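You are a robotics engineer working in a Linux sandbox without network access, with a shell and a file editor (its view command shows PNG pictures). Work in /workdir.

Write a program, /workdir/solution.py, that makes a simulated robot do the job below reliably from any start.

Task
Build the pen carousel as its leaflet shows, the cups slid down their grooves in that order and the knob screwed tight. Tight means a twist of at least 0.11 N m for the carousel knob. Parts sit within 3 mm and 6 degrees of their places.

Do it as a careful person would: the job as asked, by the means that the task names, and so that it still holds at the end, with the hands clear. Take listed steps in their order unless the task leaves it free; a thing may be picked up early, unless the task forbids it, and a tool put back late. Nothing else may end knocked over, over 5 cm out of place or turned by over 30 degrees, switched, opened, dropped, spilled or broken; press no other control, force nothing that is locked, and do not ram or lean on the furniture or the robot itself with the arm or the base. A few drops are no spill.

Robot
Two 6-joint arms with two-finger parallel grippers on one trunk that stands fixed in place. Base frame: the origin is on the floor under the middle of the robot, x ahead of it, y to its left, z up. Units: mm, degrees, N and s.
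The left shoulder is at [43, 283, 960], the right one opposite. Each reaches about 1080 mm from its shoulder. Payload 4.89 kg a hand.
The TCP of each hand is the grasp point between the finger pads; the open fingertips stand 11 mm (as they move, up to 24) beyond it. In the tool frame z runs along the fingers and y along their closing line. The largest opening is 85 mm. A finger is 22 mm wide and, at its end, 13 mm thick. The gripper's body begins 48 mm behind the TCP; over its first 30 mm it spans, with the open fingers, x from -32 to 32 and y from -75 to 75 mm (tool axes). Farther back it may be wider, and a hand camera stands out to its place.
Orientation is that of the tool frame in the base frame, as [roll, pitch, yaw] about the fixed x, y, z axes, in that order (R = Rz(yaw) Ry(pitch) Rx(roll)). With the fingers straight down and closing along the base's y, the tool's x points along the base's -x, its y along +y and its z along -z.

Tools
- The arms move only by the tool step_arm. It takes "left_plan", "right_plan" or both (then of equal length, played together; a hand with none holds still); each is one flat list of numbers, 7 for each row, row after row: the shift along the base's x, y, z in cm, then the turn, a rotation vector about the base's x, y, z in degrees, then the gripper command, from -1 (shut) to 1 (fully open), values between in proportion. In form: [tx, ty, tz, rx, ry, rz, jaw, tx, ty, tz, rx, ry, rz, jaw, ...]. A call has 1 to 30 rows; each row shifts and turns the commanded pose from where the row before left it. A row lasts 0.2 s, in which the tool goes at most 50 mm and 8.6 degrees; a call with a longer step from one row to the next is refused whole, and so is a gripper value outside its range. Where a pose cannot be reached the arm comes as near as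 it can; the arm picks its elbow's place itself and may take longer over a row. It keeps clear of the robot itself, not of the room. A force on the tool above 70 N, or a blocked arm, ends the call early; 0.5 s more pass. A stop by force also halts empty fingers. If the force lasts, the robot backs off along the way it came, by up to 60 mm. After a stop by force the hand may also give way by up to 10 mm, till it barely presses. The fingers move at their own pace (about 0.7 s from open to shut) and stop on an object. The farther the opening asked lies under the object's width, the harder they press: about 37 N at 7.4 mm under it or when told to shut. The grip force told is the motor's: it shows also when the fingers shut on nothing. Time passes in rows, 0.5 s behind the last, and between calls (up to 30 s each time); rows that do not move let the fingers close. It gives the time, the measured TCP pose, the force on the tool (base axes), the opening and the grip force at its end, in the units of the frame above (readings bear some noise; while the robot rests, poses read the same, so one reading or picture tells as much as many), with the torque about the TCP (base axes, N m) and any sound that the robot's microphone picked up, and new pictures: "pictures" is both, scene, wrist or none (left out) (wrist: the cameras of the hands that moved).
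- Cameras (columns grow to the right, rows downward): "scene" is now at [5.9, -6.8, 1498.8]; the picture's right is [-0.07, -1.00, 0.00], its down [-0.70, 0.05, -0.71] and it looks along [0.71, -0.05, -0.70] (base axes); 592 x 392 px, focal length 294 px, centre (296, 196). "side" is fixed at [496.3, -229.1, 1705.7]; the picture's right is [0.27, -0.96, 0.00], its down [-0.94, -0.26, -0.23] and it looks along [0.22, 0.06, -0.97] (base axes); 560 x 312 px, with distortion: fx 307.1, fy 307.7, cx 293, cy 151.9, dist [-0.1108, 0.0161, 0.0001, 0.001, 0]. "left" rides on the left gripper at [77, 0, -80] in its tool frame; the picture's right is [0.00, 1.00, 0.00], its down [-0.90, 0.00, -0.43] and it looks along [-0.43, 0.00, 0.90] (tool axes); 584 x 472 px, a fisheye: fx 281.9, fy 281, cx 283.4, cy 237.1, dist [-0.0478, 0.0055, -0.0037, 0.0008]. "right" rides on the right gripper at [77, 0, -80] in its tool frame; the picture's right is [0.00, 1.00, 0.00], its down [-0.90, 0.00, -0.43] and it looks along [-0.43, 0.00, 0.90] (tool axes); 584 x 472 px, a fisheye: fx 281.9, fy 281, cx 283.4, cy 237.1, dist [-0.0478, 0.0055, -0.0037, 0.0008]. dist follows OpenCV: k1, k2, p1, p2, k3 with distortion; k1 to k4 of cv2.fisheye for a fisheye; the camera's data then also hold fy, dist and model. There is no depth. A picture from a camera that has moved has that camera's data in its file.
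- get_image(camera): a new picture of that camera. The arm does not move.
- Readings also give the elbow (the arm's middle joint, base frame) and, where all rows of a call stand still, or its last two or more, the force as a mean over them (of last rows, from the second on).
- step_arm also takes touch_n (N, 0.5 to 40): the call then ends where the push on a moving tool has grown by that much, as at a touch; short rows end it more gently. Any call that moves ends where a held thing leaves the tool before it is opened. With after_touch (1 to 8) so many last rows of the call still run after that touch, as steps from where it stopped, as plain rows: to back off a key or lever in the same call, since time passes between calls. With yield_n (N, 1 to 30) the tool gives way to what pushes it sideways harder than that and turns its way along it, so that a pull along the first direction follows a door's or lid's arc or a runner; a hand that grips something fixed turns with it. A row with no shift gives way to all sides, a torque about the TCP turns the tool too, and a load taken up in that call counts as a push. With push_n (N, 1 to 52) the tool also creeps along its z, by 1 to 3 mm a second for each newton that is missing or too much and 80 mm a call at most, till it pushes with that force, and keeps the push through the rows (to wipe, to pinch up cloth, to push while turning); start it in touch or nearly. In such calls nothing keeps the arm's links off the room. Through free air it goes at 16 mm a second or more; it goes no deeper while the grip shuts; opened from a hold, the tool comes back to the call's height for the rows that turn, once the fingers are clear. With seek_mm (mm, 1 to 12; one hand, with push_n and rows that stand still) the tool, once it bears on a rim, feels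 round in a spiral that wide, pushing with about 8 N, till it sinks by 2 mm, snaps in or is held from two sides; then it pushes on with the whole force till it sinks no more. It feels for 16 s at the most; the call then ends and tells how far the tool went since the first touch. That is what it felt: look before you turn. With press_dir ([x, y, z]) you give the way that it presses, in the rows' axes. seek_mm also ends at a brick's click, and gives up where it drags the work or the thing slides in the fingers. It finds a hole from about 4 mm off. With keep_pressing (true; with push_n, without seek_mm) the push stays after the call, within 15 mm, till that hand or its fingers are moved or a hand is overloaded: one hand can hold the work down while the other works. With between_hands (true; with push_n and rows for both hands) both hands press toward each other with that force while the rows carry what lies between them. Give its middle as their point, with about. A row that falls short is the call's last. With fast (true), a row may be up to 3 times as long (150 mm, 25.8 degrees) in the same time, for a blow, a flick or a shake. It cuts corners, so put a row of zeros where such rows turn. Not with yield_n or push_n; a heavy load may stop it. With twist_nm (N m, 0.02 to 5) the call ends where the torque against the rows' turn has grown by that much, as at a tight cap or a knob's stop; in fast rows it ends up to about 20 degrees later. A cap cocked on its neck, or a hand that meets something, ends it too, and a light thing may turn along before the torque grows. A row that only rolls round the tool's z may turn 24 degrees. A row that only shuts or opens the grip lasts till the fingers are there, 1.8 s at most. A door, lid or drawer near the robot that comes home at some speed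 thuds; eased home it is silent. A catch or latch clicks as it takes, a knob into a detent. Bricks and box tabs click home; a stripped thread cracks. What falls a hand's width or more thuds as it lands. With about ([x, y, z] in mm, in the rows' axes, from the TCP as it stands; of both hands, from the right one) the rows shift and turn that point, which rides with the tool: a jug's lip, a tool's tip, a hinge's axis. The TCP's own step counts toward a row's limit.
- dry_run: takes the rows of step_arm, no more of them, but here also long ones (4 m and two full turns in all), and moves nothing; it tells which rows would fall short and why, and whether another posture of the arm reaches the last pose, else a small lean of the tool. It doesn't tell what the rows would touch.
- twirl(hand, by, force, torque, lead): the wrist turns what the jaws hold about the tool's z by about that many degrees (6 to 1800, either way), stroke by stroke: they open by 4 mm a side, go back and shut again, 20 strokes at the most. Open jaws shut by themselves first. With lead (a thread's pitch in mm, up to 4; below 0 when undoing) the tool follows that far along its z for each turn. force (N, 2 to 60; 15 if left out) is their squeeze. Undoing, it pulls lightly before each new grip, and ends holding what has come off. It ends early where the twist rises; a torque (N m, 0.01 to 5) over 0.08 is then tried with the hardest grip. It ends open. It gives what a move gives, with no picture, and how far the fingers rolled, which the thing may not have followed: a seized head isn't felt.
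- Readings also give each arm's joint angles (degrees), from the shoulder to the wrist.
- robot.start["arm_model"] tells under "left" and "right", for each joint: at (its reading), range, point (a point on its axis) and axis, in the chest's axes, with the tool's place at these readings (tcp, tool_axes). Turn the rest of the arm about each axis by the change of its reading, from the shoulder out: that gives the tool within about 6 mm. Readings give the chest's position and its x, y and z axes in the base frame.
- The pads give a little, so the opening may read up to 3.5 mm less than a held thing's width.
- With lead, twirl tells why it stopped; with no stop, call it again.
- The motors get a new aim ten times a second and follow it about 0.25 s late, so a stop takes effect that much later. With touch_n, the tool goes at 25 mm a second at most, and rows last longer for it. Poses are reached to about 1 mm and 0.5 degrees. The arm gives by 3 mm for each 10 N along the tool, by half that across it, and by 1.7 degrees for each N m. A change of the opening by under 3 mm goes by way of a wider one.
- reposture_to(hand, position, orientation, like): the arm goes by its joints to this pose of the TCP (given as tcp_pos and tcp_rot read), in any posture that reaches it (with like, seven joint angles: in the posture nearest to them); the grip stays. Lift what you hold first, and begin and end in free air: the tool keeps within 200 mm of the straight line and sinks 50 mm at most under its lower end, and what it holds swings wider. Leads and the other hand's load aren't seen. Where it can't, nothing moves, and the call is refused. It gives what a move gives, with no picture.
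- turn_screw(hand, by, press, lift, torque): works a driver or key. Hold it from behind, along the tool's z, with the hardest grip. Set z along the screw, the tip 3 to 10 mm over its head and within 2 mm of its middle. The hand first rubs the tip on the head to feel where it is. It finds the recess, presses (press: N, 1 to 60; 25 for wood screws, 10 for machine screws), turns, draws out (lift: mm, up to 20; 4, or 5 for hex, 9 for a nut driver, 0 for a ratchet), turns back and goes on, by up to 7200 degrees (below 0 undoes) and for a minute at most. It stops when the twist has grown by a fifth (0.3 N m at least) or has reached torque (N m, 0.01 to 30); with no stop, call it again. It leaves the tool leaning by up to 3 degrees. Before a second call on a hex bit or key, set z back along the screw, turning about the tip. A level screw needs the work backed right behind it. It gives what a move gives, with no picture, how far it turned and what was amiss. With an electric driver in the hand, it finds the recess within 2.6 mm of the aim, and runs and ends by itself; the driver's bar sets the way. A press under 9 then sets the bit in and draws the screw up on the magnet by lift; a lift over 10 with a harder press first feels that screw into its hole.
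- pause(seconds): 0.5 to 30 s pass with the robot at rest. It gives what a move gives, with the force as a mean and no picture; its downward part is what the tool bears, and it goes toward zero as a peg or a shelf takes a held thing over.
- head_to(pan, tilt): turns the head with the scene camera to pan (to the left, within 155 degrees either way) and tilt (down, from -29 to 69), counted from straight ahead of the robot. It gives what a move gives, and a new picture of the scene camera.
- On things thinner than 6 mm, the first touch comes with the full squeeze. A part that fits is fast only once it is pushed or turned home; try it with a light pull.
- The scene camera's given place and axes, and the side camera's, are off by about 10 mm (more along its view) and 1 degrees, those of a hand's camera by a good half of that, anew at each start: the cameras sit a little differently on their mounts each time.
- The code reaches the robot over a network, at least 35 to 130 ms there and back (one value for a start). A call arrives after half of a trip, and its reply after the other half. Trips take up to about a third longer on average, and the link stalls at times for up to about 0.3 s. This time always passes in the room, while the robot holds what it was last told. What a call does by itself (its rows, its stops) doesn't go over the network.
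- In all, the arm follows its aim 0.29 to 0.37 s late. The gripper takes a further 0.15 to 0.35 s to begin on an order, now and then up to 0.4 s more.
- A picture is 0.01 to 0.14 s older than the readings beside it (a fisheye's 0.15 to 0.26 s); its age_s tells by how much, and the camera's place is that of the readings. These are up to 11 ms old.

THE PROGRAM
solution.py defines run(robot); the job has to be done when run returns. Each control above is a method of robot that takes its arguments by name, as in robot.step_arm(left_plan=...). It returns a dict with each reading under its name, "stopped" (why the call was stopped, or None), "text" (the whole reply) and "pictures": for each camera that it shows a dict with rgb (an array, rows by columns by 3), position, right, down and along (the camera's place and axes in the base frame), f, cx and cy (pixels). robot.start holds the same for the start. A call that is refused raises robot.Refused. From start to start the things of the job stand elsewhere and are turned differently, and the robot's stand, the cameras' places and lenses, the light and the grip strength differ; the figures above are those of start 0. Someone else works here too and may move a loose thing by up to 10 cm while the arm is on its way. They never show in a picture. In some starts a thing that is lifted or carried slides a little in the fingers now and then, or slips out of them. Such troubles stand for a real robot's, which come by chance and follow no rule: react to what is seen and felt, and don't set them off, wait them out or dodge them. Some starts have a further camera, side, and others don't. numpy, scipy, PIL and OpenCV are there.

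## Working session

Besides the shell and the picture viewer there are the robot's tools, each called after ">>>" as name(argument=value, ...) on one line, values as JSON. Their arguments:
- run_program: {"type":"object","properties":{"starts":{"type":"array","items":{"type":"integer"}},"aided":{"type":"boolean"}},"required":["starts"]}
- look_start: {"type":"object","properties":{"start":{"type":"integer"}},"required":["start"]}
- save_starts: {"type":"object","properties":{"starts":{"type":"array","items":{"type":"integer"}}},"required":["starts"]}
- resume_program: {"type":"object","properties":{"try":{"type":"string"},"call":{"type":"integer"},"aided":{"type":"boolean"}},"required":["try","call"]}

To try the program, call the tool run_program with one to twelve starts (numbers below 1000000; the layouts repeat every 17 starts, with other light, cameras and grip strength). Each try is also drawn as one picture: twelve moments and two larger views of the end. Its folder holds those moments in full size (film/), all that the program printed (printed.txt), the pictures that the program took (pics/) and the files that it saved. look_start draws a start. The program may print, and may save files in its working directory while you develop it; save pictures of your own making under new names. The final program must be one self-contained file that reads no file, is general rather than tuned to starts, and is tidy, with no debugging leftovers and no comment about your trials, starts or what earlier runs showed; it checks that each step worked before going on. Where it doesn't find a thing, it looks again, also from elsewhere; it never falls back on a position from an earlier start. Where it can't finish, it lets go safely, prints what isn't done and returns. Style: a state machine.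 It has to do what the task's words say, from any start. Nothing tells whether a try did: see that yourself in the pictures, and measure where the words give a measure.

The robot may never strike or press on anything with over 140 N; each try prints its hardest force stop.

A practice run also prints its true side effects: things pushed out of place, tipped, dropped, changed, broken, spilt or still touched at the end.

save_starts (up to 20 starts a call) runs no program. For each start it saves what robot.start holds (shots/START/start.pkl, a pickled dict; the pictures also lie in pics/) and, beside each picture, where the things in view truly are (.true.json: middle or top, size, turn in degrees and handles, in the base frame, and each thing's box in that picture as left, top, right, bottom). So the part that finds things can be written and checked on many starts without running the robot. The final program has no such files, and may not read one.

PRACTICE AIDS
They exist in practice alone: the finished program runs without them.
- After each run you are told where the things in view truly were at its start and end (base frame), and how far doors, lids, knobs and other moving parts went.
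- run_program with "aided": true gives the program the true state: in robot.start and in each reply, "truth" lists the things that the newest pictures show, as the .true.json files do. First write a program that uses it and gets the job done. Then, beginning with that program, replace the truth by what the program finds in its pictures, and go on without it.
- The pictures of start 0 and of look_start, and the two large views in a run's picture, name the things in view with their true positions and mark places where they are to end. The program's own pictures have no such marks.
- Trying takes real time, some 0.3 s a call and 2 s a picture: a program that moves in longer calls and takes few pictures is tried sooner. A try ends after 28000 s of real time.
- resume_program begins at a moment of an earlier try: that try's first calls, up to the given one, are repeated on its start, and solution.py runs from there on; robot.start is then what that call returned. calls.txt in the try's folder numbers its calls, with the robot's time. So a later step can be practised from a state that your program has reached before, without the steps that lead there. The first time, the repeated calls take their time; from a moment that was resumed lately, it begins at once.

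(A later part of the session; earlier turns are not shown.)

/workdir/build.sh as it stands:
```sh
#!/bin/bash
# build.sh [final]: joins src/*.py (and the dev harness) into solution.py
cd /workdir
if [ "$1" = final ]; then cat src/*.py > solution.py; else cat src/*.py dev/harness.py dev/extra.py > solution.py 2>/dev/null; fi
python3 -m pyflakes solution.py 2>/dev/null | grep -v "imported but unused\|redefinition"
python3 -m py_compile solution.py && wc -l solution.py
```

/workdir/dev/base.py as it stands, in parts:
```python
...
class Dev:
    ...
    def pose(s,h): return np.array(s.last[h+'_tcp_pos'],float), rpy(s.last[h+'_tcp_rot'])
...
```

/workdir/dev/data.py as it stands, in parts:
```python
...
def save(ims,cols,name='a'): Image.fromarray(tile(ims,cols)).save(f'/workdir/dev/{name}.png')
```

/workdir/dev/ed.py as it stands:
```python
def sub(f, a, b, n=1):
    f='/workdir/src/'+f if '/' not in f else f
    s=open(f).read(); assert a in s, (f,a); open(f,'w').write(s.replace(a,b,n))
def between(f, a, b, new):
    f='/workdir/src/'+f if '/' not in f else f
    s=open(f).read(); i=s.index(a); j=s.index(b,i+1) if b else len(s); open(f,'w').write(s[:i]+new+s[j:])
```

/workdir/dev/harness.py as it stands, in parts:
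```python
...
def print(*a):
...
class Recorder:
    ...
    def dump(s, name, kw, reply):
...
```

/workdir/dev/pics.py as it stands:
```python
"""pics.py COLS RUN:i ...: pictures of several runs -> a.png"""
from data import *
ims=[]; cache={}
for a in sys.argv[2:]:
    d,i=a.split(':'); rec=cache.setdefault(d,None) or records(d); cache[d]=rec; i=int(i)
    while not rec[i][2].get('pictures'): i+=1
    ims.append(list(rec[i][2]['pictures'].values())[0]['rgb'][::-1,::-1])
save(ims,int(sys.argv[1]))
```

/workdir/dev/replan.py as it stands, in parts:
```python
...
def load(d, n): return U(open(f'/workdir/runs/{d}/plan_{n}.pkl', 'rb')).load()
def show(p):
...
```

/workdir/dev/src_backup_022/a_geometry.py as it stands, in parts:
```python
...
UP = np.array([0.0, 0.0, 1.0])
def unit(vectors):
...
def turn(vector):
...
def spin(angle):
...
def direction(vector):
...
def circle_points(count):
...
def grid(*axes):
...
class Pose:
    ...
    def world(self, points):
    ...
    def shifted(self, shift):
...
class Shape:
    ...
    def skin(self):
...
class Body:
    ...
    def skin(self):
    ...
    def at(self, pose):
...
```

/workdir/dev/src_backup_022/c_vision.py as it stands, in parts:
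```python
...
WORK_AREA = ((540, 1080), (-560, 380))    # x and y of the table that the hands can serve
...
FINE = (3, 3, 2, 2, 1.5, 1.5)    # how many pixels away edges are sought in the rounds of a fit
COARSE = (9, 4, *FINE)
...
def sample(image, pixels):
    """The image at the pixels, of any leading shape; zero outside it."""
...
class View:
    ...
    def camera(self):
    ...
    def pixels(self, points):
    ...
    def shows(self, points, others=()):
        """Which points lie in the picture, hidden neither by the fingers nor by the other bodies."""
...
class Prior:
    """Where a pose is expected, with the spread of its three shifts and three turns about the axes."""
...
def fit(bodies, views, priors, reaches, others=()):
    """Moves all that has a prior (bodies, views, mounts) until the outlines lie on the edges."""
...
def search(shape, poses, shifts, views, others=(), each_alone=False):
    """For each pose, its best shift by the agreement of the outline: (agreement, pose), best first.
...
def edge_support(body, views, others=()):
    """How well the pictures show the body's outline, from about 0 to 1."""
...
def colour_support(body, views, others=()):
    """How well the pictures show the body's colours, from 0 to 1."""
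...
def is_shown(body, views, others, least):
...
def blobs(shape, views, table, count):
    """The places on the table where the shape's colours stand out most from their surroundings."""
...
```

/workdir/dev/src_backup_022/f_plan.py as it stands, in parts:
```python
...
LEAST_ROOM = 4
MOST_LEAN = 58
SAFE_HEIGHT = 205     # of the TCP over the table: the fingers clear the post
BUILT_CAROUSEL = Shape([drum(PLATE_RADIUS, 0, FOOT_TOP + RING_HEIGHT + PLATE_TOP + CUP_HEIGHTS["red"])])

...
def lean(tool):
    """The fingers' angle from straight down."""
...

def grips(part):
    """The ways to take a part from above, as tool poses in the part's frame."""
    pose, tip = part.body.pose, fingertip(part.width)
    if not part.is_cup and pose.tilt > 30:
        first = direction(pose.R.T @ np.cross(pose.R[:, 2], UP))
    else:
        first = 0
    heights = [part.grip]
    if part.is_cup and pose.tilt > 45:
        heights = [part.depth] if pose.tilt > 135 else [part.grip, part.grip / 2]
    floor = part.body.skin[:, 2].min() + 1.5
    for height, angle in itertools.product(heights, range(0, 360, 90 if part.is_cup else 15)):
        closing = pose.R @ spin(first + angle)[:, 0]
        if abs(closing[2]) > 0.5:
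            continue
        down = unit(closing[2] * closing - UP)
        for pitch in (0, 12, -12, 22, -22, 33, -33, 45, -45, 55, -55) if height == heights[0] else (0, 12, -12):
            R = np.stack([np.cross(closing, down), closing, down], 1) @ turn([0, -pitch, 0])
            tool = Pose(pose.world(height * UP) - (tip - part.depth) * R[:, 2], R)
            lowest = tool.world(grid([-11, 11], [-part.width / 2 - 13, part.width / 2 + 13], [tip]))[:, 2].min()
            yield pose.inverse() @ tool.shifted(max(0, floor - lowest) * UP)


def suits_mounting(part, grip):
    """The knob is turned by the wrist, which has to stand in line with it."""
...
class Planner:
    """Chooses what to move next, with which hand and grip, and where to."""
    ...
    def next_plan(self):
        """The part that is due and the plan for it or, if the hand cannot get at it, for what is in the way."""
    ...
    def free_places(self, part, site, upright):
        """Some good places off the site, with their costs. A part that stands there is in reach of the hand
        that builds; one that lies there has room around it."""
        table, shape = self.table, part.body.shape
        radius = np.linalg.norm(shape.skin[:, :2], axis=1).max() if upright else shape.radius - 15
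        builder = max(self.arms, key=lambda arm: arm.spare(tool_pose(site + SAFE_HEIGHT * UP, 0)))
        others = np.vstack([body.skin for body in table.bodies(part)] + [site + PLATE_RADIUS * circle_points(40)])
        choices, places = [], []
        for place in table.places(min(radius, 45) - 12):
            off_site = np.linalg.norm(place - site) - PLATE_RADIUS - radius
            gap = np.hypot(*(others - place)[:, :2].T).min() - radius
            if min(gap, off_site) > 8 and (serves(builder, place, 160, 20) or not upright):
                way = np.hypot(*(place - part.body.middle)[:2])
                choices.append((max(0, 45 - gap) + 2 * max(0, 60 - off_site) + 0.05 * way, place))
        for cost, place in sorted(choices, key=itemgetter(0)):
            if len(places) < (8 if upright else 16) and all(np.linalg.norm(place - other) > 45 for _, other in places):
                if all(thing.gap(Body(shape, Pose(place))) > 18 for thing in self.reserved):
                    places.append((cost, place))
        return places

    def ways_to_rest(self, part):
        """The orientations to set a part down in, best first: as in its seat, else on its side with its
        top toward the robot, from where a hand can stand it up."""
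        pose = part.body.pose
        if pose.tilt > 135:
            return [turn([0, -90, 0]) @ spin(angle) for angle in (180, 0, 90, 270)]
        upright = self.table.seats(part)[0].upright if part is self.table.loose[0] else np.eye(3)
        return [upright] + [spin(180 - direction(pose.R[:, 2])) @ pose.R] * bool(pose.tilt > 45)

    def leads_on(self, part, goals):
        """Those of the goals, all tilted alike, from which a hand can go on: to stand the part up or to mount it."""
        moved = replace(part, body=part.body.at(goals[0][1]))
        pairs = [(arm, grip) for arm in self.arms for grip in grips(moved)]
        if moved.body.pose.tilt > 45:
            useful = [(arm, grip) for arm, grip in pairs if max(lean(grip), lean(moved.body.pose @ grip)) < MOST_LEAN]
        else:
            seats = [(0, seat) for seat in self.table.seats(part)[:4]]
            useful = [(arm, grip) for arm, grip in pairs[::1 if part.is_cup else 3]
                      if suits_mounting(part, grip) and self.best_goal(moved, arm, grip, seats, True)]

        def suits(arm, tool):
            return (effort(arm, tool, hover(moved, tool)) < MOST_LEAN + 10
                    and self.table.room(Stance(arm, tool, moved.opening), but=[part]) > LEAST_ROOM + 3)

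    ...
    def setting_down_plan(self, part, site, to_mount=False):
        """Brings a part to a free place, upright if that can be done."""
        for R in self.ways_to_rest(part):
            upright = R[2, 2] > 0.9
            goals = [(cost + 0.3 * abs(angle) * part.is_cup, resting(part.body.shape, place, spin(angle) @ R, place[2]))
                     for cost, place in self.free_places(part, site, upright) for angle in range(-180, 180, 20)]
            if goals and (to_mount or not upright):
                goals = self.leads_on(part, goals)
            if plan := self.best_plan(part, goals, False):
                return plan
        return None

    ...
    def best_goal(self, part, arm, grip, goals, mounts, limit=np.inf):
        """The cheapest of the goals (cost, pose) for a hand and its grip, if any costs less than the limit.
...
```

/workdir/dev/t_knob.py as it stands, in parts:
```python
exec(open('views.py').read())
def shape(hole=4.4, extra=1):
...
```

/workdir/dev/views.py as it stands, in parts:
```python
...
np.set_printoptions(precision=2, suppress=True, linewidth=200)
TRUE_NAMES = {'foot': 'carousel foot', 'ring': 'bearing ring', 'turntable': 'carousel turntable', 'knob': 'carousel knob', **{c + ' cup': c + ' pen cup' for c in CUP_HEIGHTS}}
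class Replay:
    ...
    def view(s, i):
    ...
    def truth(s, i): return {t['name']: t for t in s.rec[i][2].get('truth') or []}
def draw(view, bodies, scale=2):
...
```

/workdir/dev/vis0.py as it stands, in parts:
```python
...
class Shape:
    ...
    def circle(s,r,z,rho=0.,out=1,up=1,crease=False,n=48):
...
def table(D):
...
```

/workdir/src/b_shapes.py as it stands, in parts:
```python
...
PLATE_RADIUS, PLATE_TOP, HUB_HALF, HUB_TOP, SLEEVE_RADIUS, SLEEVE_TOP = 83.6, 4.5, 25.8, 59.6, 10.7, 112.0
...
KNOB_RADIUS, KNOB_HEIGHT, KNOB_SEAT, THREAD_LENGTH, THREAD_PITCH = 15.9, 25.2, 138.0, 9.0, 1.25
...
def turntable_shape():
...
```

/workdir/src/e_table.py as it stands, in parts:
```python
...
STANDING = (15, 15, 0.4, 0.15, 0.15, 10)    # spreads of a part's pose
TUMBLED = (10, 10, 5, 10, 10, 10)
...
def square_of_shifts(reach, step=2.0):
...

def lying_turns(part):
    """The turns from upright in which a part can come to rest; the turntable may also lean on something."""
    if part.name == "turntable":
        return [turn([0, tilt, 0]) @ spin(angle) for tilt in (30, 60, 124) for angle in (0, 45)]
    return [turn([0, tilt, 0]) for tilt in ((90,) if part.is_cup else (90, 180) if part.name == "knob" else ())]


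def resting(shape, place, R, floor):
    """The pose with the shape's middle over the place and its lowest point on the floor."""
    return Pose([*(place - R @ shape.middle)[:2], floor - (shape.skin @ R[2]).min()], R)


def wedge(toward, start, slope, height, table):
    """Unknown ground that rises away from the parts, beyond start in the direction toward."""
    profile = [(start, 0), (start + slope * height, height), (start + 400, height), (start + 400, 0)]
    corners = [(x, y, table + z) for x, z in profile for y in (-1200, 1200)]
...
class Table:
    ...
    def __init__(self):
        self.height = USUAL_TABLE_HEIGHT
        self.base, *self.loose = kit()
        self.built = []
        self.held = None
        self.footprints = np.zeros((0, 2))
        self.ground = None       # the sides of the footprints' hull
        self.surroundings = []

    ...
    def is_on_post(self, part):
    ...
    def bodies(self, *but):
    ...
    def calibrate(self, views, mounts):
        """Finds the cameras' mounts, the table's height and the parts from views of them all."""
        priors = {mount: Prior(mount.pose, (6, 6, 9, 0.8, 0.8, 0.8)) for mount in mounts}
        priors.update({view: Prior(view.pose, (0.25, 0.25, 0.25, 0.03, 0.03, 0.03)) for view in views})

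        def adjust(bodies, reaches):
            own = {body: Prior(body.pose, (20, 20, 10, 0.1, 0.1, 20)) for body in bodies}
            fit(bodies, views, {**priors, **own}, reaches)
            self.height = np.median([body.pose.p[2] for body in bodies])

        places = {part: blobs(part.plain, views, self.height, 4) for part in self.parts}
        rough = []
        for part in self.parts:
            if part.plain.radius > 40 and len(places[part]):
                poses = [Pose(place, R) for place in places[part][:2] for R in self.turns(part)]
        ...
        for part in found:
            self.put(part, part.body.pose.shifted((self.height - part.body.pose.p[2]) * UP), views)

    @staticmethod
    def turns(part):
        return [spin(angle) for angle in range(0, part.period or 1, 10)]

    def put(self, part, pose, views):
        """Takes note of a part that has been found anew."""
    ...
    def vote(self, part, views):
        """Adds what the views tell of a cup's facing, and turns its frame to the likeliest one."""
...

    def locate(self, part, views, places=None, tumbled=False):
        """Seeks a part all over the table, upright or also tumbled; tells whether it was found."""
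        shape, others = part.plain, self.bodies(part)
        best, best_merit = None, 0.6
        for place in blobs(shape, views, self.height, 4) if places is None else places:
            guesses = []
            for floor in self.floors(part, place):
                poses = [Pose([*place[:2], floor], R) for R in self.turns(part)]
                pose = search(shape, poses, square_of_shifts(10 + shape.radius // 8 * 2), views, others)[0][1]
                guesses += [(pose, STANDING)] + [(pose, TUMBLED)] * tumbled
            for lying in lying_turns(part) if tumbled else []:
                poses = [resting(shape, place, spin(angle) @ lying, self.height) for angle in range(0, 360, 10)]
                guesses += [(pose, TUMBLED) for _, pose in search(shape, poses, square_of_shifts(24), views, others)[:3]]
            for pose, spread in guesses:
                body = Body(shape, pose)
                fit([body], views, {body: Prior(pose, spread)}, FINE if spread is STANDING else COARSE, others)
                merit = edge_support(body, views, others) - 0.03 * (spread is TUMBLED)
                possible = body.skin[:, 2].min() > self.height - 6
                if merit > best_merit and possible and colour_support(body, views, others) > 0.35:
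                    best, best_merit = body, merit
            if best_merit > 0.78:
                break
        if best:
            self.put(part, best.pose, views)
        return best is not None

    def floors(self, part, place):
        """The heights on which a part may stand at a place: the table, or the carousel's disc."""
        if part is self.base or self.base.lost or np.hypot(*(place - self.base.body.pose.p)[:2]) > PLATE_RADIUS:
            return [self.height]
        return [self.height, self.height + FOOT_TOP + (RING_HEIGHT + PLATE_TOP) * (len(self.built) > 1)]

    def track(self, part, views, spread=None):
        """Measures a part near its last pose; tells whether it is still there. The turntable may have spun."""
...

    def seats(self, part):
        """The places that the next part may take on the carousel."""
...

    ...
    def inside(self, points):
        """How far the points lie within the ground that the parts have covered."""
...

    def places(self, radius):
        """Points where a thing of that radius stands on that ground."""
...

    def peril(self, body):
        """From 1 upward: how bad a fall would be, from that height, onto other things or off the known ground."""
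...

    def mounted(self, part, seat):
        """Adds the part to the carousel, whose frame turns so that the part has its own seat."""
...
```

```bash
cd /workdir/dev && cat > t_loc.py <<'EOF'
"""t_loc.py RUN part first last [nviews]: locate from recorded views, against the truth"""
exec(open('views.py').read())
run,name,a,b=sys.argv[1:5]; n=int(sys.argv[5]) if len(sys.argv)>5 else 1
R=Replay(run); T=R.table; part=R.part[name]
if len(sys.argv)>6: exec(sys.argv[6])
shots=[i for i in R.shots if int(a)<=i<=int(b)]
own={'ring':4.5,'turntable':56,'knob':12.7}
ims=[]
for k,i in enumerate(shots):
    t=R.truth(i).get(TRUE_NAMES[name])
    if not t: continue
    views=[R.view(j) for j in shots[max(0,k-n+1):k+1]]
    if R.arm.width<part.width+3 and R.arm.width>5: continue
    part.lost=True; t0=time.process_time()
    ok=T.locate(part,views,tumbled=True)
    d=np.linalg.norm(t['centre']-views[-1].camera.p)
    s=''
    if ok: s='tilt %.0f err %s support %.2f'%(part.body.pose.tilt,(part.body.pose.world([0,0,own[name]])-t['centre']).round(1),edge_support(part.body,views,T.bodies(part)))
    print(i,'d %.0f'%d,'true tilt',t['tilt'],ok,s,'%.1fs'%(time.process_time()-t0),flush=True)
    ims.append(draw(views[-1],[part.body] if ok else [],1))
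save(ims[:12],4)
EOF
sed -i 's/^\(.*\)python3 -m py_compile/\1python3 -m py_compile/' ../build.sh
cat > /tmp/ring.txt <<'EOF'
T.mounted(R.part['ring'],T.seats(R.part['ring'])[0]); [setattr(p,'lost',True) for p in T.parts]; T.locate(T.base,[R.view(j) for j in R.shots if int(a)<=j<int(a)+30])
EOF
(python3 t_loc.py 022_start3 turntable 137 185 3 "$(cat /tmp/ring.txt)" > o1.txt 2>&1 &
python3 t_loc.py 022_start8 turntable 120 165 3 "$(cat /tmp/ring.txt)" > o2.txt 2>&1; wait); cat o1.txt o2.txt
```

```text
137 d 348 true tilt 60 True tilt 59 err [-0.3 -1.   3. ] support 0.78 8.7s
141 d 272 true tilt 60 True tilt 59 err [ 0.3 -0.6  1.3] support 0.77 22.6s
145 d 233 true tilt 60 False  28.2s
149 d 258 true tilt 60 True tilt 122 err [-24.9 -85.6 -52.6] support 0.68 28.9s
153 d 258 true tilt 60 False  29.2s
157 d 259 true tilt 60 False  31.0s
161 d 260 true tilt 60 False  30.2s
164 d 260 true tilt 60 False  29.7s
167 d 262 true tilt 60 False  27.9s
170 d 263 true tilt 60 False  30.8s
173 d 264 true tilt 60 False  29.5s
176 d 265 true tilt 60 False  19.7s
179 d 265 true tilt 60 False  22.7s
182 d 266 true tilt 60 False  34.8s
185 d 267 true tilt 60 False  30.8s
120 d 363 true tilt 64 True tilt 65 err [65.4 16.1 -0.2] support 0.74 10.2s
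125 d 196 true tilt 64 False  20.8s
129 d 332 true tilt 64 False  29.2s
133 d 235 true tilt 64 False  22.5s
137 d 275 true tilt 64 False  28.4s
141 d 451 true tilt 64 False  27.5s
145 d 231 true tilt 64 False  28.8s
149 d 446 true tilt 64 False  25.7s
153 d 442 true tilt 64 False  27.7s
157 d 324 true tilt 64 False  24.4s
163 d 440 true tilt 64 False  27.5s
```

```bash
cd /workdir && cat > /tmp/e1.py <<'EOF'
from ed import *
between('src/e_table.py', 'def lying_turns(part):', 'def resting(', '''def lying_turns(part):
    """The turns from upright in which a part can come to rest."""
    if part.name == "turntable":
        return [turn([0, tilt, 0]) @ spin(angle) for tilt in (25, 126) for angle in (0, 45)]
    return [turn([0, tilt, 0]) for tilt in ((90,) if part.is_cup else (90, 180) if part.name == "knob" else ())]


def leaning_poses():
    """The poses, in the foot's frame, in which the turntable leans on the post with its rim on the table."""
    leaning = [Pose([5, 0, 0] - PLATE_RADIUS * turn([0, 180 - tilt, 0])[:, 0], turn([0, tilt, 0]) @ spin(angle))
               for tilt in (40, 50, 60, 68) for angle in (0, 45)]
    return [Pose(R=spin(angle)) @ pose for angle in range(0, 360, 10) for pose in leaning]


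''')
between('src/e_table.py', '    def locate(self', '    def floors(', '''    def locate(self, part, views, places=None, tumbled=False):
        """Seeks a part all over the table, upright or also tumbled; tells whether it was found."""
        shape, others = part.plain, self.bodies(part)
        places = blobs(shape, views, self.height, 4) if places is None else places
        best, best_merit = None, 0.6
        for poses, reach, spread in self.guesses(part, places, tumbled):
            standing = spread is STANDING
            for _, pose in search(shape, poses, square_of_shifts(reach), views, others)[:1 if standing else 3]:
                body = Body(shape, pose)
                fit([body], views, {body: Prior(pose, spread)}, FINE if standing else COARSE, others)
                merit = edge_support(body, views, others) - 0.03 * (not standing)
                possible = body.skin[:, 2].min() > self.height - 6
                if merit > best_merit and possible and colour_support(body, views, others) > 0.35:
                    best, best_merit = body, merit
            if best_merit > 0.78:
                break
        if best:
            self.put(part, best.pose, views)
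        return best is not None

    def guesses(self, part, places, tumbled):
        """Sets of poses that a part may have at the places, each with how far off they may be and their spread."""
        if tumbled and part.name == "turntable" and not self.base.lost:
            yield [self.base.body.pose @ pose for pose in leaning_poses()], 8, TUMBLED
        for place in places:
            for floor, spread in itertools.product(self.floors(part, place), (STANDING, TUMBLED)[:1 + tumbled]):
                yield [Pose([*place[:2], floor], R) for R in self.turns(part)], 10 + part.plain.radius // 8 * 2, spread
            for lying in lying_turns(part) if tumbled else []:
                turns = [spin(angle) @ lying for angle in range(0, 360, 10)]
                yield [resting(part.plain, place, R, self.height) for R in turns], 24, TUMBLED

''')
EOF
PYTHONPATH=dev python3 /tmp/e1.py; cd dev; python3 -c "
exec(open('views.py').read())
for p in leaning_poses()[:8]: print(p.p, p.tilt, Body(turntable_shape(),p).skin[:,2].min())
"
(python3 t_loc.py 022_start3 turntable 137 165 3 "$(cat /tmp/ring.txt)" > o1.txt 2>&1 &
python3 t_loc.py 022_start8 turntable 120 150 3 "$(cat /tmp/ring.txt)" > o2.txt 2>&1; wait); cat o1.txt o2.txt
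```

```text
[69.04  0.   53.74] 39.99999999999999 7.105427357601002e-15
[69.04  0.   53.74] 39.99999999999999 0.0
[58.74  0.   64.04] 50.00000000000001 0.0
[58.74  0.   64.04] 50.00000000000001 0.0
[46.8  0.  72.4] 59.999999999999986 1.4210854715202004e-14
[46.8  0.  72.4] 59.999999999999986 0.0
[36.32  0.   77.51] 68.00000000000001 0.0
[36.32  0.   77.51] 68.00000000000001 -1.4210854715202004e-14
137 d 348 true tilt 60 False  8.7s
141 d 272 true tilt 60 False  16.9s
145 d 233 true tilt 60 False  22.7s
149 d 258 true tilt 60 True tilt 122 err [-24.9 -85.7 -52.7] support 0.67 20.7s
153 d 258 true tilt 60 False  17.2s
157 d 259 true tilt 60 False  20.3s
161 d 260 true tilt 60 False  22.2s
164 d 260 true tilt 60 False  20.7s
120 d 363 true tilt 64 False  8.5s
125 d 196 true tilt 64 False  17.1s
129 d 332 true tilt 64 False  22.2s
133 d 235 true tilt 64 False  16.7s
137 d 275 true tilt 64 False  16.8s
141 d 451 true tilt 64 False  17.5s
145 d 231 true tilt 64 False  20.3s
149 d 446 true tilt 64 False  19.4s
```

```bash
cd /workdir; grep -n "track foot" runs/022_start3/trace.txt | head -8 | cut -c1-120;  grep -n "track foot" runs/022_start8/trace.txt | head -8| cut -c1-120; cd dev; cat > /tmp/ring.txt <<'EOF'
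T.mounted(R.part['ring'],T.seats(R.part['ring'])[0]); [setattr(p,'lost',True) for p in T.parts]; c=R.truth(int(a))['carousel foot']['centre']; T.base.body.pose=Pose([*c[:2],T.height]); T.base.lost=False; print(c)
EOF
(python3 t_loc.py 022_start3 turntable 137 155 3 "$(cat /tmp/ring.txt)" > o1.txt 2>&1 &
python3 t_loc.py 022_start8 turntable 120 140 3 "$(cat /tmp/ring.txt)" > o2.txt 2>&1; wait); cat o1.txt o2.txt
```

```text
46:   track foot True [0.72 0.72] [729.91 -60.05 729.79] ERR [-0.1 -0.2  0.3] yaw 0.0 tilt 0.1/0 
49:   track foot True [0.77 0.74] [729.93 -60.03 729.73] ERR [-0.2 -0.2  0.2] yaw 0.0 tilt 0.2/0 
64:   track foot True [0.61 0.68] [730.27 -59.68 730.04] ERR [0.3 0.7 0.5] yaw 0.0 tilt 0.3/0 
83:   track foot True [0.65 0.83] [730.   -59.97 729.67] ERR [0.1 0.3 0.2] yaw 0.0 tilt 0.2/0 
13:   track foot True [0.83 0.77] [ 839.01 -121.26  729.56] ERR [-0.   0.1  0.1] yaw 0.0 tilt 0.3/0 
22:   track foot True [0.85 0.8 ] [ 827.78 -127.02  729.59] ERR [-0.3  0.4  0.1] yaw 0.0 tilt 0.3/0 
31:   track foot True [0.84 0.71] [ 827.35 -127.03  729.7 ] ERR [-1.   0.   0.2] yaw 0.0 tilt 0.3/0 
34:   track foot True [0.85 0.74] [ 827.28 -127.05  729.83] ERR [-1.1  0.   0.3] yaw 0.0 tilt 0.3/0 
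49:   track foot True [0.79 0.65] [ 827.6  -126.27  729.9 ] ERR [-0.7  0.8  0.4] yaw 0.0 tilt 0.3/0 
75:   track foot False [ 0.43 -1.  ] [ 827.6  -126.27  729.9 ] ERR [-0.7  0.8  0.4] yaw 0.0 tilt 0.3/0 
77:   track foot False [ 0.43 -1.  ] [ 827.6  -126.27  729.9 ] ERR [-0.7  0.8  0.4] yaw 0.0 tilt 0.3/0 
79:   track foot True [0.7  0.82] [ 827.78 -126.88  729.79] ERR [-0.4  0.   0.3] yaw 0.0 tilt 0.2/0 
[730.0, -60.0, 805.0]
137 d 348 true tilt 60 True tilt 59 err [ 0.1 -1.   2.7] support 0.79 9.0s
141 d 272 true tilt 60 True tilt 59 err [ 0.3 -0.5  1.2] support 0.77 18.9s
145 d 233 true tilt 60 True tilt 60 err [ 0.3 -0.3  1.1] support 0.78 25.3s
149 d 258 true tilt 60 True tilt 60 err [-0.1 -0.4  0.6] support 0.78 29.7s
153 d 258 true tilt 60 True tilt 60 err [-0.1 -0.4  0.6] support 0.80 26.1s
[828.0, -127.0, 805.0]
120 d 363 true tilt 64 True tilt 67 err [ 3.3 -1.6  3.4] support 0.70 8.0s
125 d 196 true tilt 64 True tilt 63 err [ 2.4 -1.   2.9] support 0.73 19.2s
129 d 332 true tilt 64 True tilt 64 err [ 0.1  0.3 -0.2] support 0.75 24.9s
133 d 235 true tilt 64 True tilt 64 err [0.5 0.1 0.3] support 0.79 22.1s
137 d 275 true tilt 64 False  25.4s
```

```bash
cd /workdir; sed -n 66,84p runs/022_start8/trace.txt | cut -c1-200; cd dev;  python3 pics.py 3 022_start8:110 022_start8:113 022_start8:137
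```

```text
   track turntable False [ 0.02 -1.  ] [ 827.23 -126.2   901.58] ERR [ 23.3 -86.2 127.6] yaw 10.7 tilt 0.0/64 
   locate turntable False
   seated turntable False [ 0.17 -1.  ] [ 0.64 -0.45 -1.23 -0.17 -0.94  0.22]
   track turntable False [ 0.07 -1.  ] [ 827.23 -126.2   901.58] ERR [ 23.3 -86.2 127.6] yaw 10.7 tilt 0.0/64 
   locate turntable False
[179 t=340] seek left ['turntable']
   seated turntable False [ 0.06 -1.  ] [-0.11 -0.08 -1.28  0.54  0.85  2.05]
   track turntable False [ 0.03 -1.  ] [ 827.23 -126.2   901.58] ERR [ 23.3 -86.2 127.6] yaw 10.7 tilt 0.0/64 
   locate turntable True [815.71 -81.54 810.65] tilt 117 ERR [ 22.8 -90.3 -44.6] yaw -20.2 tilt 116.8/64 
   track foot False [ 0.43 -1.  ] [ 827.6  -126.27  729.9 ] ERR [-0.7  0.8  0.4] yaw 0.0 tilt 0.3/0 
[181 t=363] seek left ['foot']
   track foot False [ 0.43 -1.  ] [ 827.6  -126.27  729.9 ] ERR [-0.7  0.8  0.4] yaw 0.0 tilt 0.3/0 
   locate foot False
   track foot True [0.7  0.82] [ 827.78 -126.88  729.79] ERR [-0.4  0.   0.3] yaw 0.0 tilt 0.2/0 
choose: there is no way to handle the turntable
[188 t=378] recover left ['turntable']
[189 t=385] seek left ['turntable']
   seated turntable False [ 0.21 -1.  ] [ 0.47  0.46 -0.23  0.37 -0.28 -0.68]
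   track turntable False [ 0.07 -1.  ] [815.71 -81.54 810.65] ERR [ 22.8 -90.3 -44.6] yaw -20.2 tilt 116.8/64 
```

View /workdir/dev/a.png

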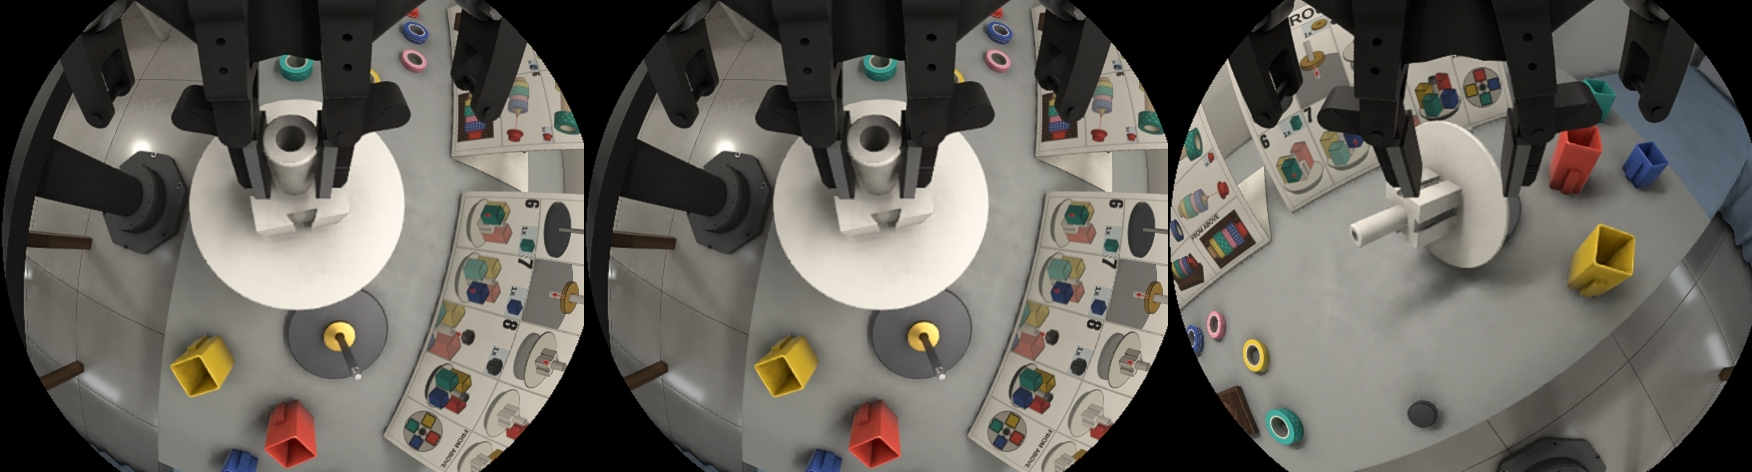

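```bash
cd /workdir && cat > /tmp/e1.py <<'EOF'
from ed import *
sub('src/f_plan.py', '''MOST_LEAN = 58
''', '''MOST_LEAN = 58
MOST_TIPPING = 108    # of a part, in one grip
''')
sub('src/f_plan.py', '''def grips(part):''', '''def stood_up(pose):
    """The pose tipped toward upright as far as one grip can; from there the part falls onto its base."""
    return Pose(pose.p, turn(min(pose.tilt, MOST_TIPPING) * unit(np.cross(pose.R[:, 2], UP))) @ pose.R)


def grips(part):''')
between('src/f_plan.py', '    def ways_to_rest(', '        def suits(', '''    def ways_to_rest(self, part):
        """The orientations to set a part down in, best first: standing as in its seat, else on its side
        with its top toward the robot, from where a hand can stand it up."""
        pose = part.body.pose
        if pose.tilt > 140:
            return [turn([0, -90, 0]) @ spin(angle) for angle in (180, 0, 90, 270)]
        seat = self.table.seats(part)[0].upright if part is self.table.loose[0] else np.eye(3)
        standing = stood_up(pose).R if pose.tilt > MOST_TIPPING else seat
        return [standing] + [spin(180 - direction(pose.R[:, 2])) @ pose.R] * bool(pose.tilt > 80)

    def leads_on(self, part, goals):
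        """Those of the goals, all tilted alike, from which a hand can go on: to stand the part up or to mount it."""
        moved = replace(part, body=part.body.at(goals[0][1]))
        pairs = [(arm, grip) for arm in self.arms for grip in grips(moved)]
        if moved.body.pose.tilt > 45:
            ends = (moved.body.pose, stood_up(moved.body.pose))
            useful = [(arm, grip) for arm, grip in pairs if max(lean(pose @ grip) for pose in ends) < MOST_LEAN]
        else:
            seats = [(0, seat) for seat in self.table.seats(part)[:4]]
            useful = [(arm, grip) for arm, grip in pairs[::1 if part.is_cup else 3]
                      if suits_mounting(part, grip) and self.best_goal(moved, arm, grip, seats, True)]

''')
sub('src/f_plan.py', 'upright = R[2, 2] > 0.9', 'upright = R[2, 2] > 0.7')
sub('src/f_plan.py', 'pose.tilt > 135 else', 'pose.tilt > 140 else')
between('src/e_table.py', '    def track(self', '    def seats(', '''    def track(self, part, views, spread=TUMBLED):
        """Measures a part near its last pose; tells whether it is still there.
        The turntable may have spun, and the knob's two ends may have been mistaken for each other."""
        shape, poses, others = part.body.shape, [part.body.pose], self.bodies(part)
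        if part is self.base and part.period:
            spun = [poses[0] @ Pose(R=spin(angle)) for angle in range(-40, 41, 4)]
            poses = [search(shape, spun, square_of_shifts(2), views, others)[0][1]]
        if part.name == "knob" and not self.is_on_post(part):
            poses.append(poses[0] @ Pose(KNOB_HEIGHT * UP, turn([180, 0, 0])))
        bodies = [Body(shape, pose) for pose in poses]
        for body in bodies:
            prior = Prior(body.pose, spread)
            if body.pose.tilt < 4 and body.pose.p[2] < self.height + 3:
                prior = Prior(Pose([*body.pose.p[:2], self.height], body.pose.upright), STANDING)
            fit([body], views, {body: prior}, COARSE, others)
        body = max(bodies, key=lambda body: edge_support(body, views, others))
        part.lost = not is_shown(body, views, others, 0.45 if part is self.base else 0.5)
        if not part.lost:
            part.body = body
            self.vote(part, views)
        return not part.lost

''')
EOF
PYTHONPATH=dev python3 /tmp/e1.py; ls runs/022_start16/*.pkl; grep -n "locate turntable\|no way" runs/022_start16/trace.txt | head -5 | cut -c1-160; cd dev; cat > /tmp/s.py <<'EOF'
t = time.time(); part, plan = Planner(table, arms).next_plan(); print(part.name, part.body.pose.p, part.body.pose.tilt, direction(part.body.pose.R[:,2]), end=' '); show(plan); print('%.1f s' % (time.time() - t))
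EOF
for f in $(ls ../runs/022_start16/plan_*.pkl | sed 's/.*plan_//; s/.pkl//' | sort -n | head -5); do python3 replan.py 022_start16 $f /tmp/s.py; done
```

```text
runs/022_start16/log.pkl
runs/022_start16/plan_110.pkl
runs/022_start16/plan_134.pkl
runs/022_start16/plan_156.pkl
runs/022_start16/plan_160.pkl
runs/022_start16/plan_164.pkl
runs/022_start16/plan_168.pkl
runs/022_start16/plan_172.pkl
runs/022_start16/plan_175.pkl
runs/022_start16/plan_178.pkl
runs/022_start16/plan_181.pkl
runs/022_start16/plan_184.pkl
runs/022_start16/plan_187.pkl
runs/022_start16/plan_190.pkl
runs/022_start16/plan_193.pkl
runs/022_start16/plan_196.pkl
runs/022_start16/plan_199.pkl
runs/022_start16/plan_202.pkl
runs/022_start16/plan_205.pkl
runs/022_start16/plan_208.pkl
runs/022_start16/plan_211.pkl
runs/022_start16/plan_214.pkl
4:   locate turntable True [846.62  67.39 730.17] tilt 0 ERR [0.6 0.4 0.2] yaw -0.1 tilt 0.0/0 
57:   locate turntable True [779.95 -99.46 814.73] tilt 132 ERR [-2.3 -2.4  2.2] yaw 38.5 tilt 132.1/131 
83:choose: there is no way to handle the turntable
88:   locate turntable True [ 820.98 -119.66  806.7 ] tilt 125 ERR [-2.3 -3.6  4.9] yaw -31.1 tilt 124.6/124 
89:choose: there is no way to handle the turntable
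turntable [779.9 -99.5 814.7] 132.0871780724522 66.19737068351802 left turntable False cost 161 lean 55->53 [779.9 -99.5 814.7] tilt 132 -> [812.2  -0.5 763.8] tilt 24 dir 46
2.1 s
turntable [779.9 -99.5 814.7] 132.0871780724522 66.19737068351802 left turntable False cost 161 lean 55->53 [779.9 -99.5 814.7] tilt 132 -> [812.2  -0.5 763.8] tilt 24 dir 46
2.5 s
turntable [779.9 -99.5 814.7] 132.0871780724522 66.19737068351802 left turntable False cost 161 lean 55->53 [779.9 -99.5 814.7] tilt 132 -> [800.2 -72.5 763.8] tilt 24 dir 46
2.8 s
turntable [ 821.  -119.7  806.7] 124.55490976321245 86.56087780488062 left turntable False cost 167 lean 56->55 [ 821.  -119.7  806.7] tilt 125 -> [801.7 -75.1 753.8] tilt 17 dir 27
2.4 s
turntable [ 821.1 -119.8  806.6] 124.57831021777662 86.34339265701364 left turntable False cost 167 lean 56->55 [ 821.1 -119.8  806.6] tilt 125 -> [801.7 -75.1 753.8] tilt 17 dir 26
2.4 s
```

```bash
cd /workdir/dev; grep -n "knob" ../runs/021_start13/trace.txt | cut -c1-170 | head -30; (python3 t_loc.py 022_start12 knob 406 436 1 > o1.txt 2>&1 & python3 t_loc.py 022_start12 knob 461 545 1 > o2.txt 2>&1; wait); cat o1.txt o2.txt
```

```text
1:[0 t=0] survey left ['foot', 'ring', 'turntable', 'red cup', 'yellow cup', 'teal cup', 'blue cup', 'knob']
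9:   locate knob True [737.55 128.2  729.05] tilt 0 ERR [-0.5  0.2 -1.2] yaw 0.0 tilt 0.0/0 
603:   plan right knob mounts=True cost 20 lean 0->0 roll -15->-116 from [738. 128. 729.] to [797. -97. 868.] cpu 0.9
604:[1495 t=2904] approach right knob
605:   track knob True [0.78 0.69] [738.04 128.41 729.1 ] ERR [ 0.   0.4 -1.2] yaw 0.0 tilt 0.0/0 
606:[1501 t=2913] take right knob
608:[1505 t=2920] carry right knob
609:   DROP knob from [875. -23. 857.]
612:[1508 t=2929] recover right knob
613:[1510 t=2932] seek right ['knob']
614:   track knob False [0.03 0.  ] [890.23 -53.86 857.1 ] ERR [ 24.3 -24.9 123.8] yaw 0.0 tilt 0.1/85 
615:   locate knob False
616:   track knob False [0.11 0.12] [890.23 -53.86 857.1 ] ERR [ 24.3 -24.9 123.8] yaw 0.0 tilt 0.1/85 
617:   locate knob False
618:   track knob False [0.07 0.08] [890.23 -53.86 857.1 ] ERR [ 24.3 -24.9 123.8] yaw 0.0 tilt 0.1/85 
619:   locate knob False
620:   track knob False [0.09 0.1 ] [890.23 -53.86 857.1 ] ERR [ 24.3 -24.9 123.8] yaw 0.0 tilt 0.1/85 
621:   locate knob False
622:   track knob False [-0.04  0.01] [890.23 -53.86 857.1 ] ERR [ 24.3 -24.9 123.8] yaw 0.0 tilt 0.1/85 
623:   locate knob False
624:[1573 t=3063] seek right ['knob']
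625:   track knob False [-0.  0.] [890.23 -53.86 857.1 ] ERR [ 24.3 -24.9 123.8] yaw 0.0 tilt 0.1/85 
626:   locate knob False
627:   track knob False [0.16 0.  ] [890.23 -53.86 857.1 ] ERR [ 24.3 -24.9 123.8] yaw 0.0 tilt 0.1/85 
628:   locate knob False
629:   track knob False [0.22 0.01] [890.23 -53.86 857.1 ] ERR [ 24.3 -24.9 123.8] yaw 0.0 tilt 0.1/85 
630:   locate knob False
631:   track knob False [0.31 0.04] [890.23 -53.86 857.1 ] ERR [ 24.3 -24.9 123.8] yaw 0.0 tilt 0.1/85 
632:   locate knob False
633:   track knob False [-0.05  0.02] [890.23 -53.86 857.1 ] ERR [ 24.3 -24.9 123.8] yaw 0.0 tilt 0.1/85 
406 d 390 true tilt 180 True tilt 179 err [ 1.5  0.9 -2.7] support 0.71 3.7s
413 d 155 true tilt 180 True tilt 179 err [ 1.6  0.5 -1.2] support 0.68 3.2s
430 d 173 true tilt 180 True tilt 180 err [ 0.4  1.  -0.6] support 0.79 3.1s
435 d 161 true tilt 180 True tilt 179 err [ 0.4  1.  -0.6] support 0.80 3.4s
461 d 236 true tilt 90 False  3.7s
466 d 373 true tilt 90 False  3.2s
469 d 383 true tilt 90 False  3.2s
473 d 406 true tilt 90 False  3.5s
476 d 353 true tilt 90 True tilt 0 err [ 2.4 -1.  -3.1] support 0.67 3.5s
480 d 497 true tilt 90 True tilt 4 err [-29.4 450.2  -3.8] support 0.71 3.6s
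484 d 298 true tilt 90 False  3.6s
488 d 431 true tilt 90 False  3.1s
492 d 556 true tilt 90 True tilt 0 err [-29.2 450.6  -3.1] support 0.81 0.2s
496 d 482 true tilt 90 False  2.7s
502 d 439 true tilt 90 True tilt 11 err [ 1.9 -0.3 -0.8] support 0.63 3.2s
506 d 347 true tilt 90 False  3.5s
510 d 362 true tilt 90 False  3.6s
514 d 406 true tilt 90 False  3.9s
518 d 404 true tilt 90 True tilt 91 err [ 0.4 -0.  -0.2] support 0.70 3.8s
543 d 136 true tilt 90 True tilt 81 err [ 1.2 -0.8  0.7] support 0.74 3.7s
```

```bash
cd /workdir/dev; python3 pics.py 3 022_start12:480 022_start12:492 022_start12:484
```

```text
(no output)
```

View /workdir/dev/a.png

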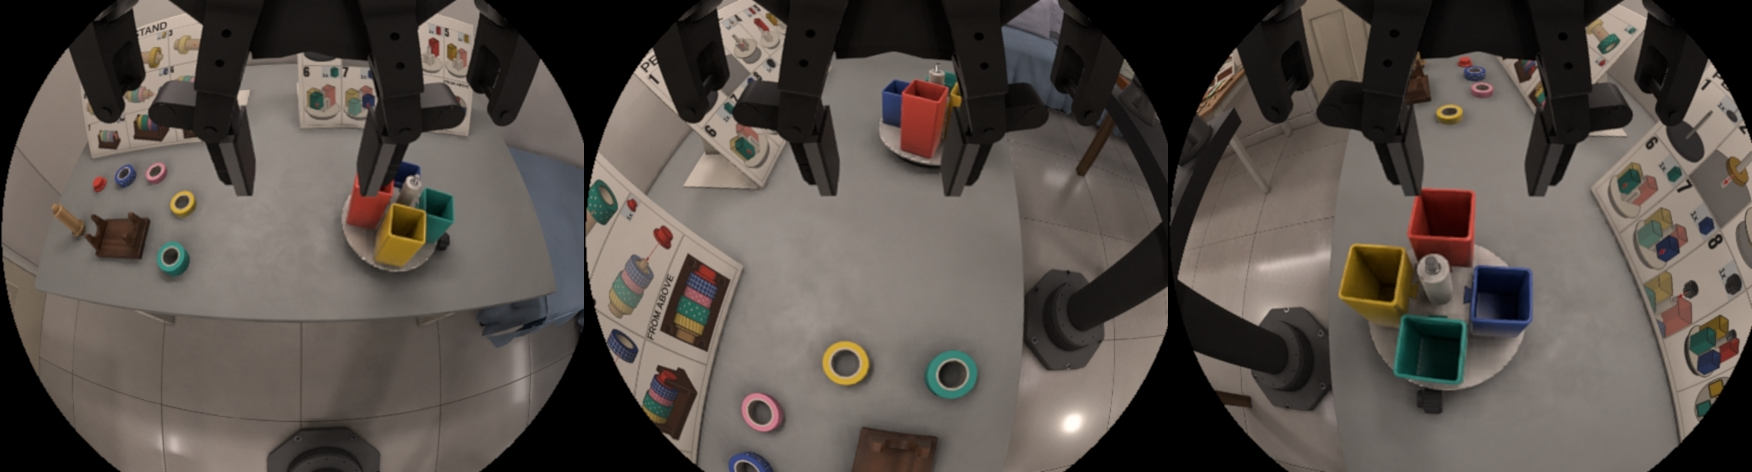

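```bash
cd /workdir && cat > /tmp/e1.py <<'EOF'
from ed import *
sub('src/e_table.py', '''        self.footprints = np.zeros((0, 2))
''', '''        self.clutter = np.zeros((0, 3))    # points of the table that foreign things cover
        self.footprints = np.zeros((0, 2))
''')
sub('src/e_table.py', '''            self.put(part, part.body.pose.shifted((self.height - part.body.pose.p[2]) * UP), views)
''', '''            self.put(part, part.body.pose.shifted((self.height - part.body.pose.p[2]) * UP), views)
        points = self.points(8.0)
        shown = np.array([view.shows(points, self.bodies()) for view in views])
        coloured = np.array([sample(view.hsv, view.pixels(points))[:, 1] > 0.3 for view in views])
        self.clutter = points[(shown & coloured).sum(0) > 0.5 * shown.sum(0) + 0.5]
''')
sub('src/e_table.py', '''        places = blobs(shape, views, self.height, 4) if places is None else places
''', '''        if places is None:
            places = [place for place in blobs(shape, views, self.height, 8)
                      if not part.body or np.sum(np.linalg.norm(self.clutter - place, axis=1) < 30) < 8][:4]
''')
between('src/e_table.py', '    def places(self', '    def peril(', '''    def points(self, spacing):
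        return grid(*(np.arange(*span, spacing) for span in WORK_AREA), [self.height])

    def places(self, radius):
        """Points where a thing of that radius stands on that ground."""
        points = self.points(12.0)
        return points[self.inside(points) > radius]

''')
sub('src/f_plan.py', '''        others = np.vstack([body.skin for body in table.bodies(part)] + [site + PLATE_RADIUS * circle_points(40)])
''', '''        others = np.vstack([*(body.skin for body in table.bodies(part)), table.clutter, site + PLATE_RADIUS * circle_points(40)])
''')
EOF
PYTHONPATH=dev python3 /tmp/e1.py; cd dev; cat > t_cl.py <<'EOF'
exec(open('views.py').read())
ims=[]
for run in sys.argv[2:]:
    R=Replay(run); T=R.table
    im=np.full((300,500,3),255,np.uint8)
    def px(p): return (int((400-p[1])/2),int((1100-p[0])/2))
    for p in T.clutter: cv2.circle(im,px(p),2,(255,0,0),-1)
    for b in T.bodies():
        for p in b.skin: cv2.circle(im,px(p),1,(0,0,0),-1)
    cv2.putText(im,run,(2,290),0,0.5,(0,0,255),1); cv2.rectangle(im,(0,0),(499,299),(0,0,0)); ims.append(im)
import pickle; pickle.dump(ims,open(sys.argv[1],'wb'))
EOF
(python3 t_cl.py /tmp/a.pkl 022_start1 022_start3 022_start6 022_start8 021_start0 021_start13 & python3 t_cl.py /tmp/b.pkl 022_start10 022_start12 022_start14 022_start16 $(ls -d ../runs/020_* | sed 's/.*\///' | head -2); wait); python3 -c "
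from data import *; import pickle
save(pickle.load(open('/tmp/a.pkl','rb'))+pickle.load(open('/tmp/b.pkl','rb')),3)"
```

```text
(no output)
```

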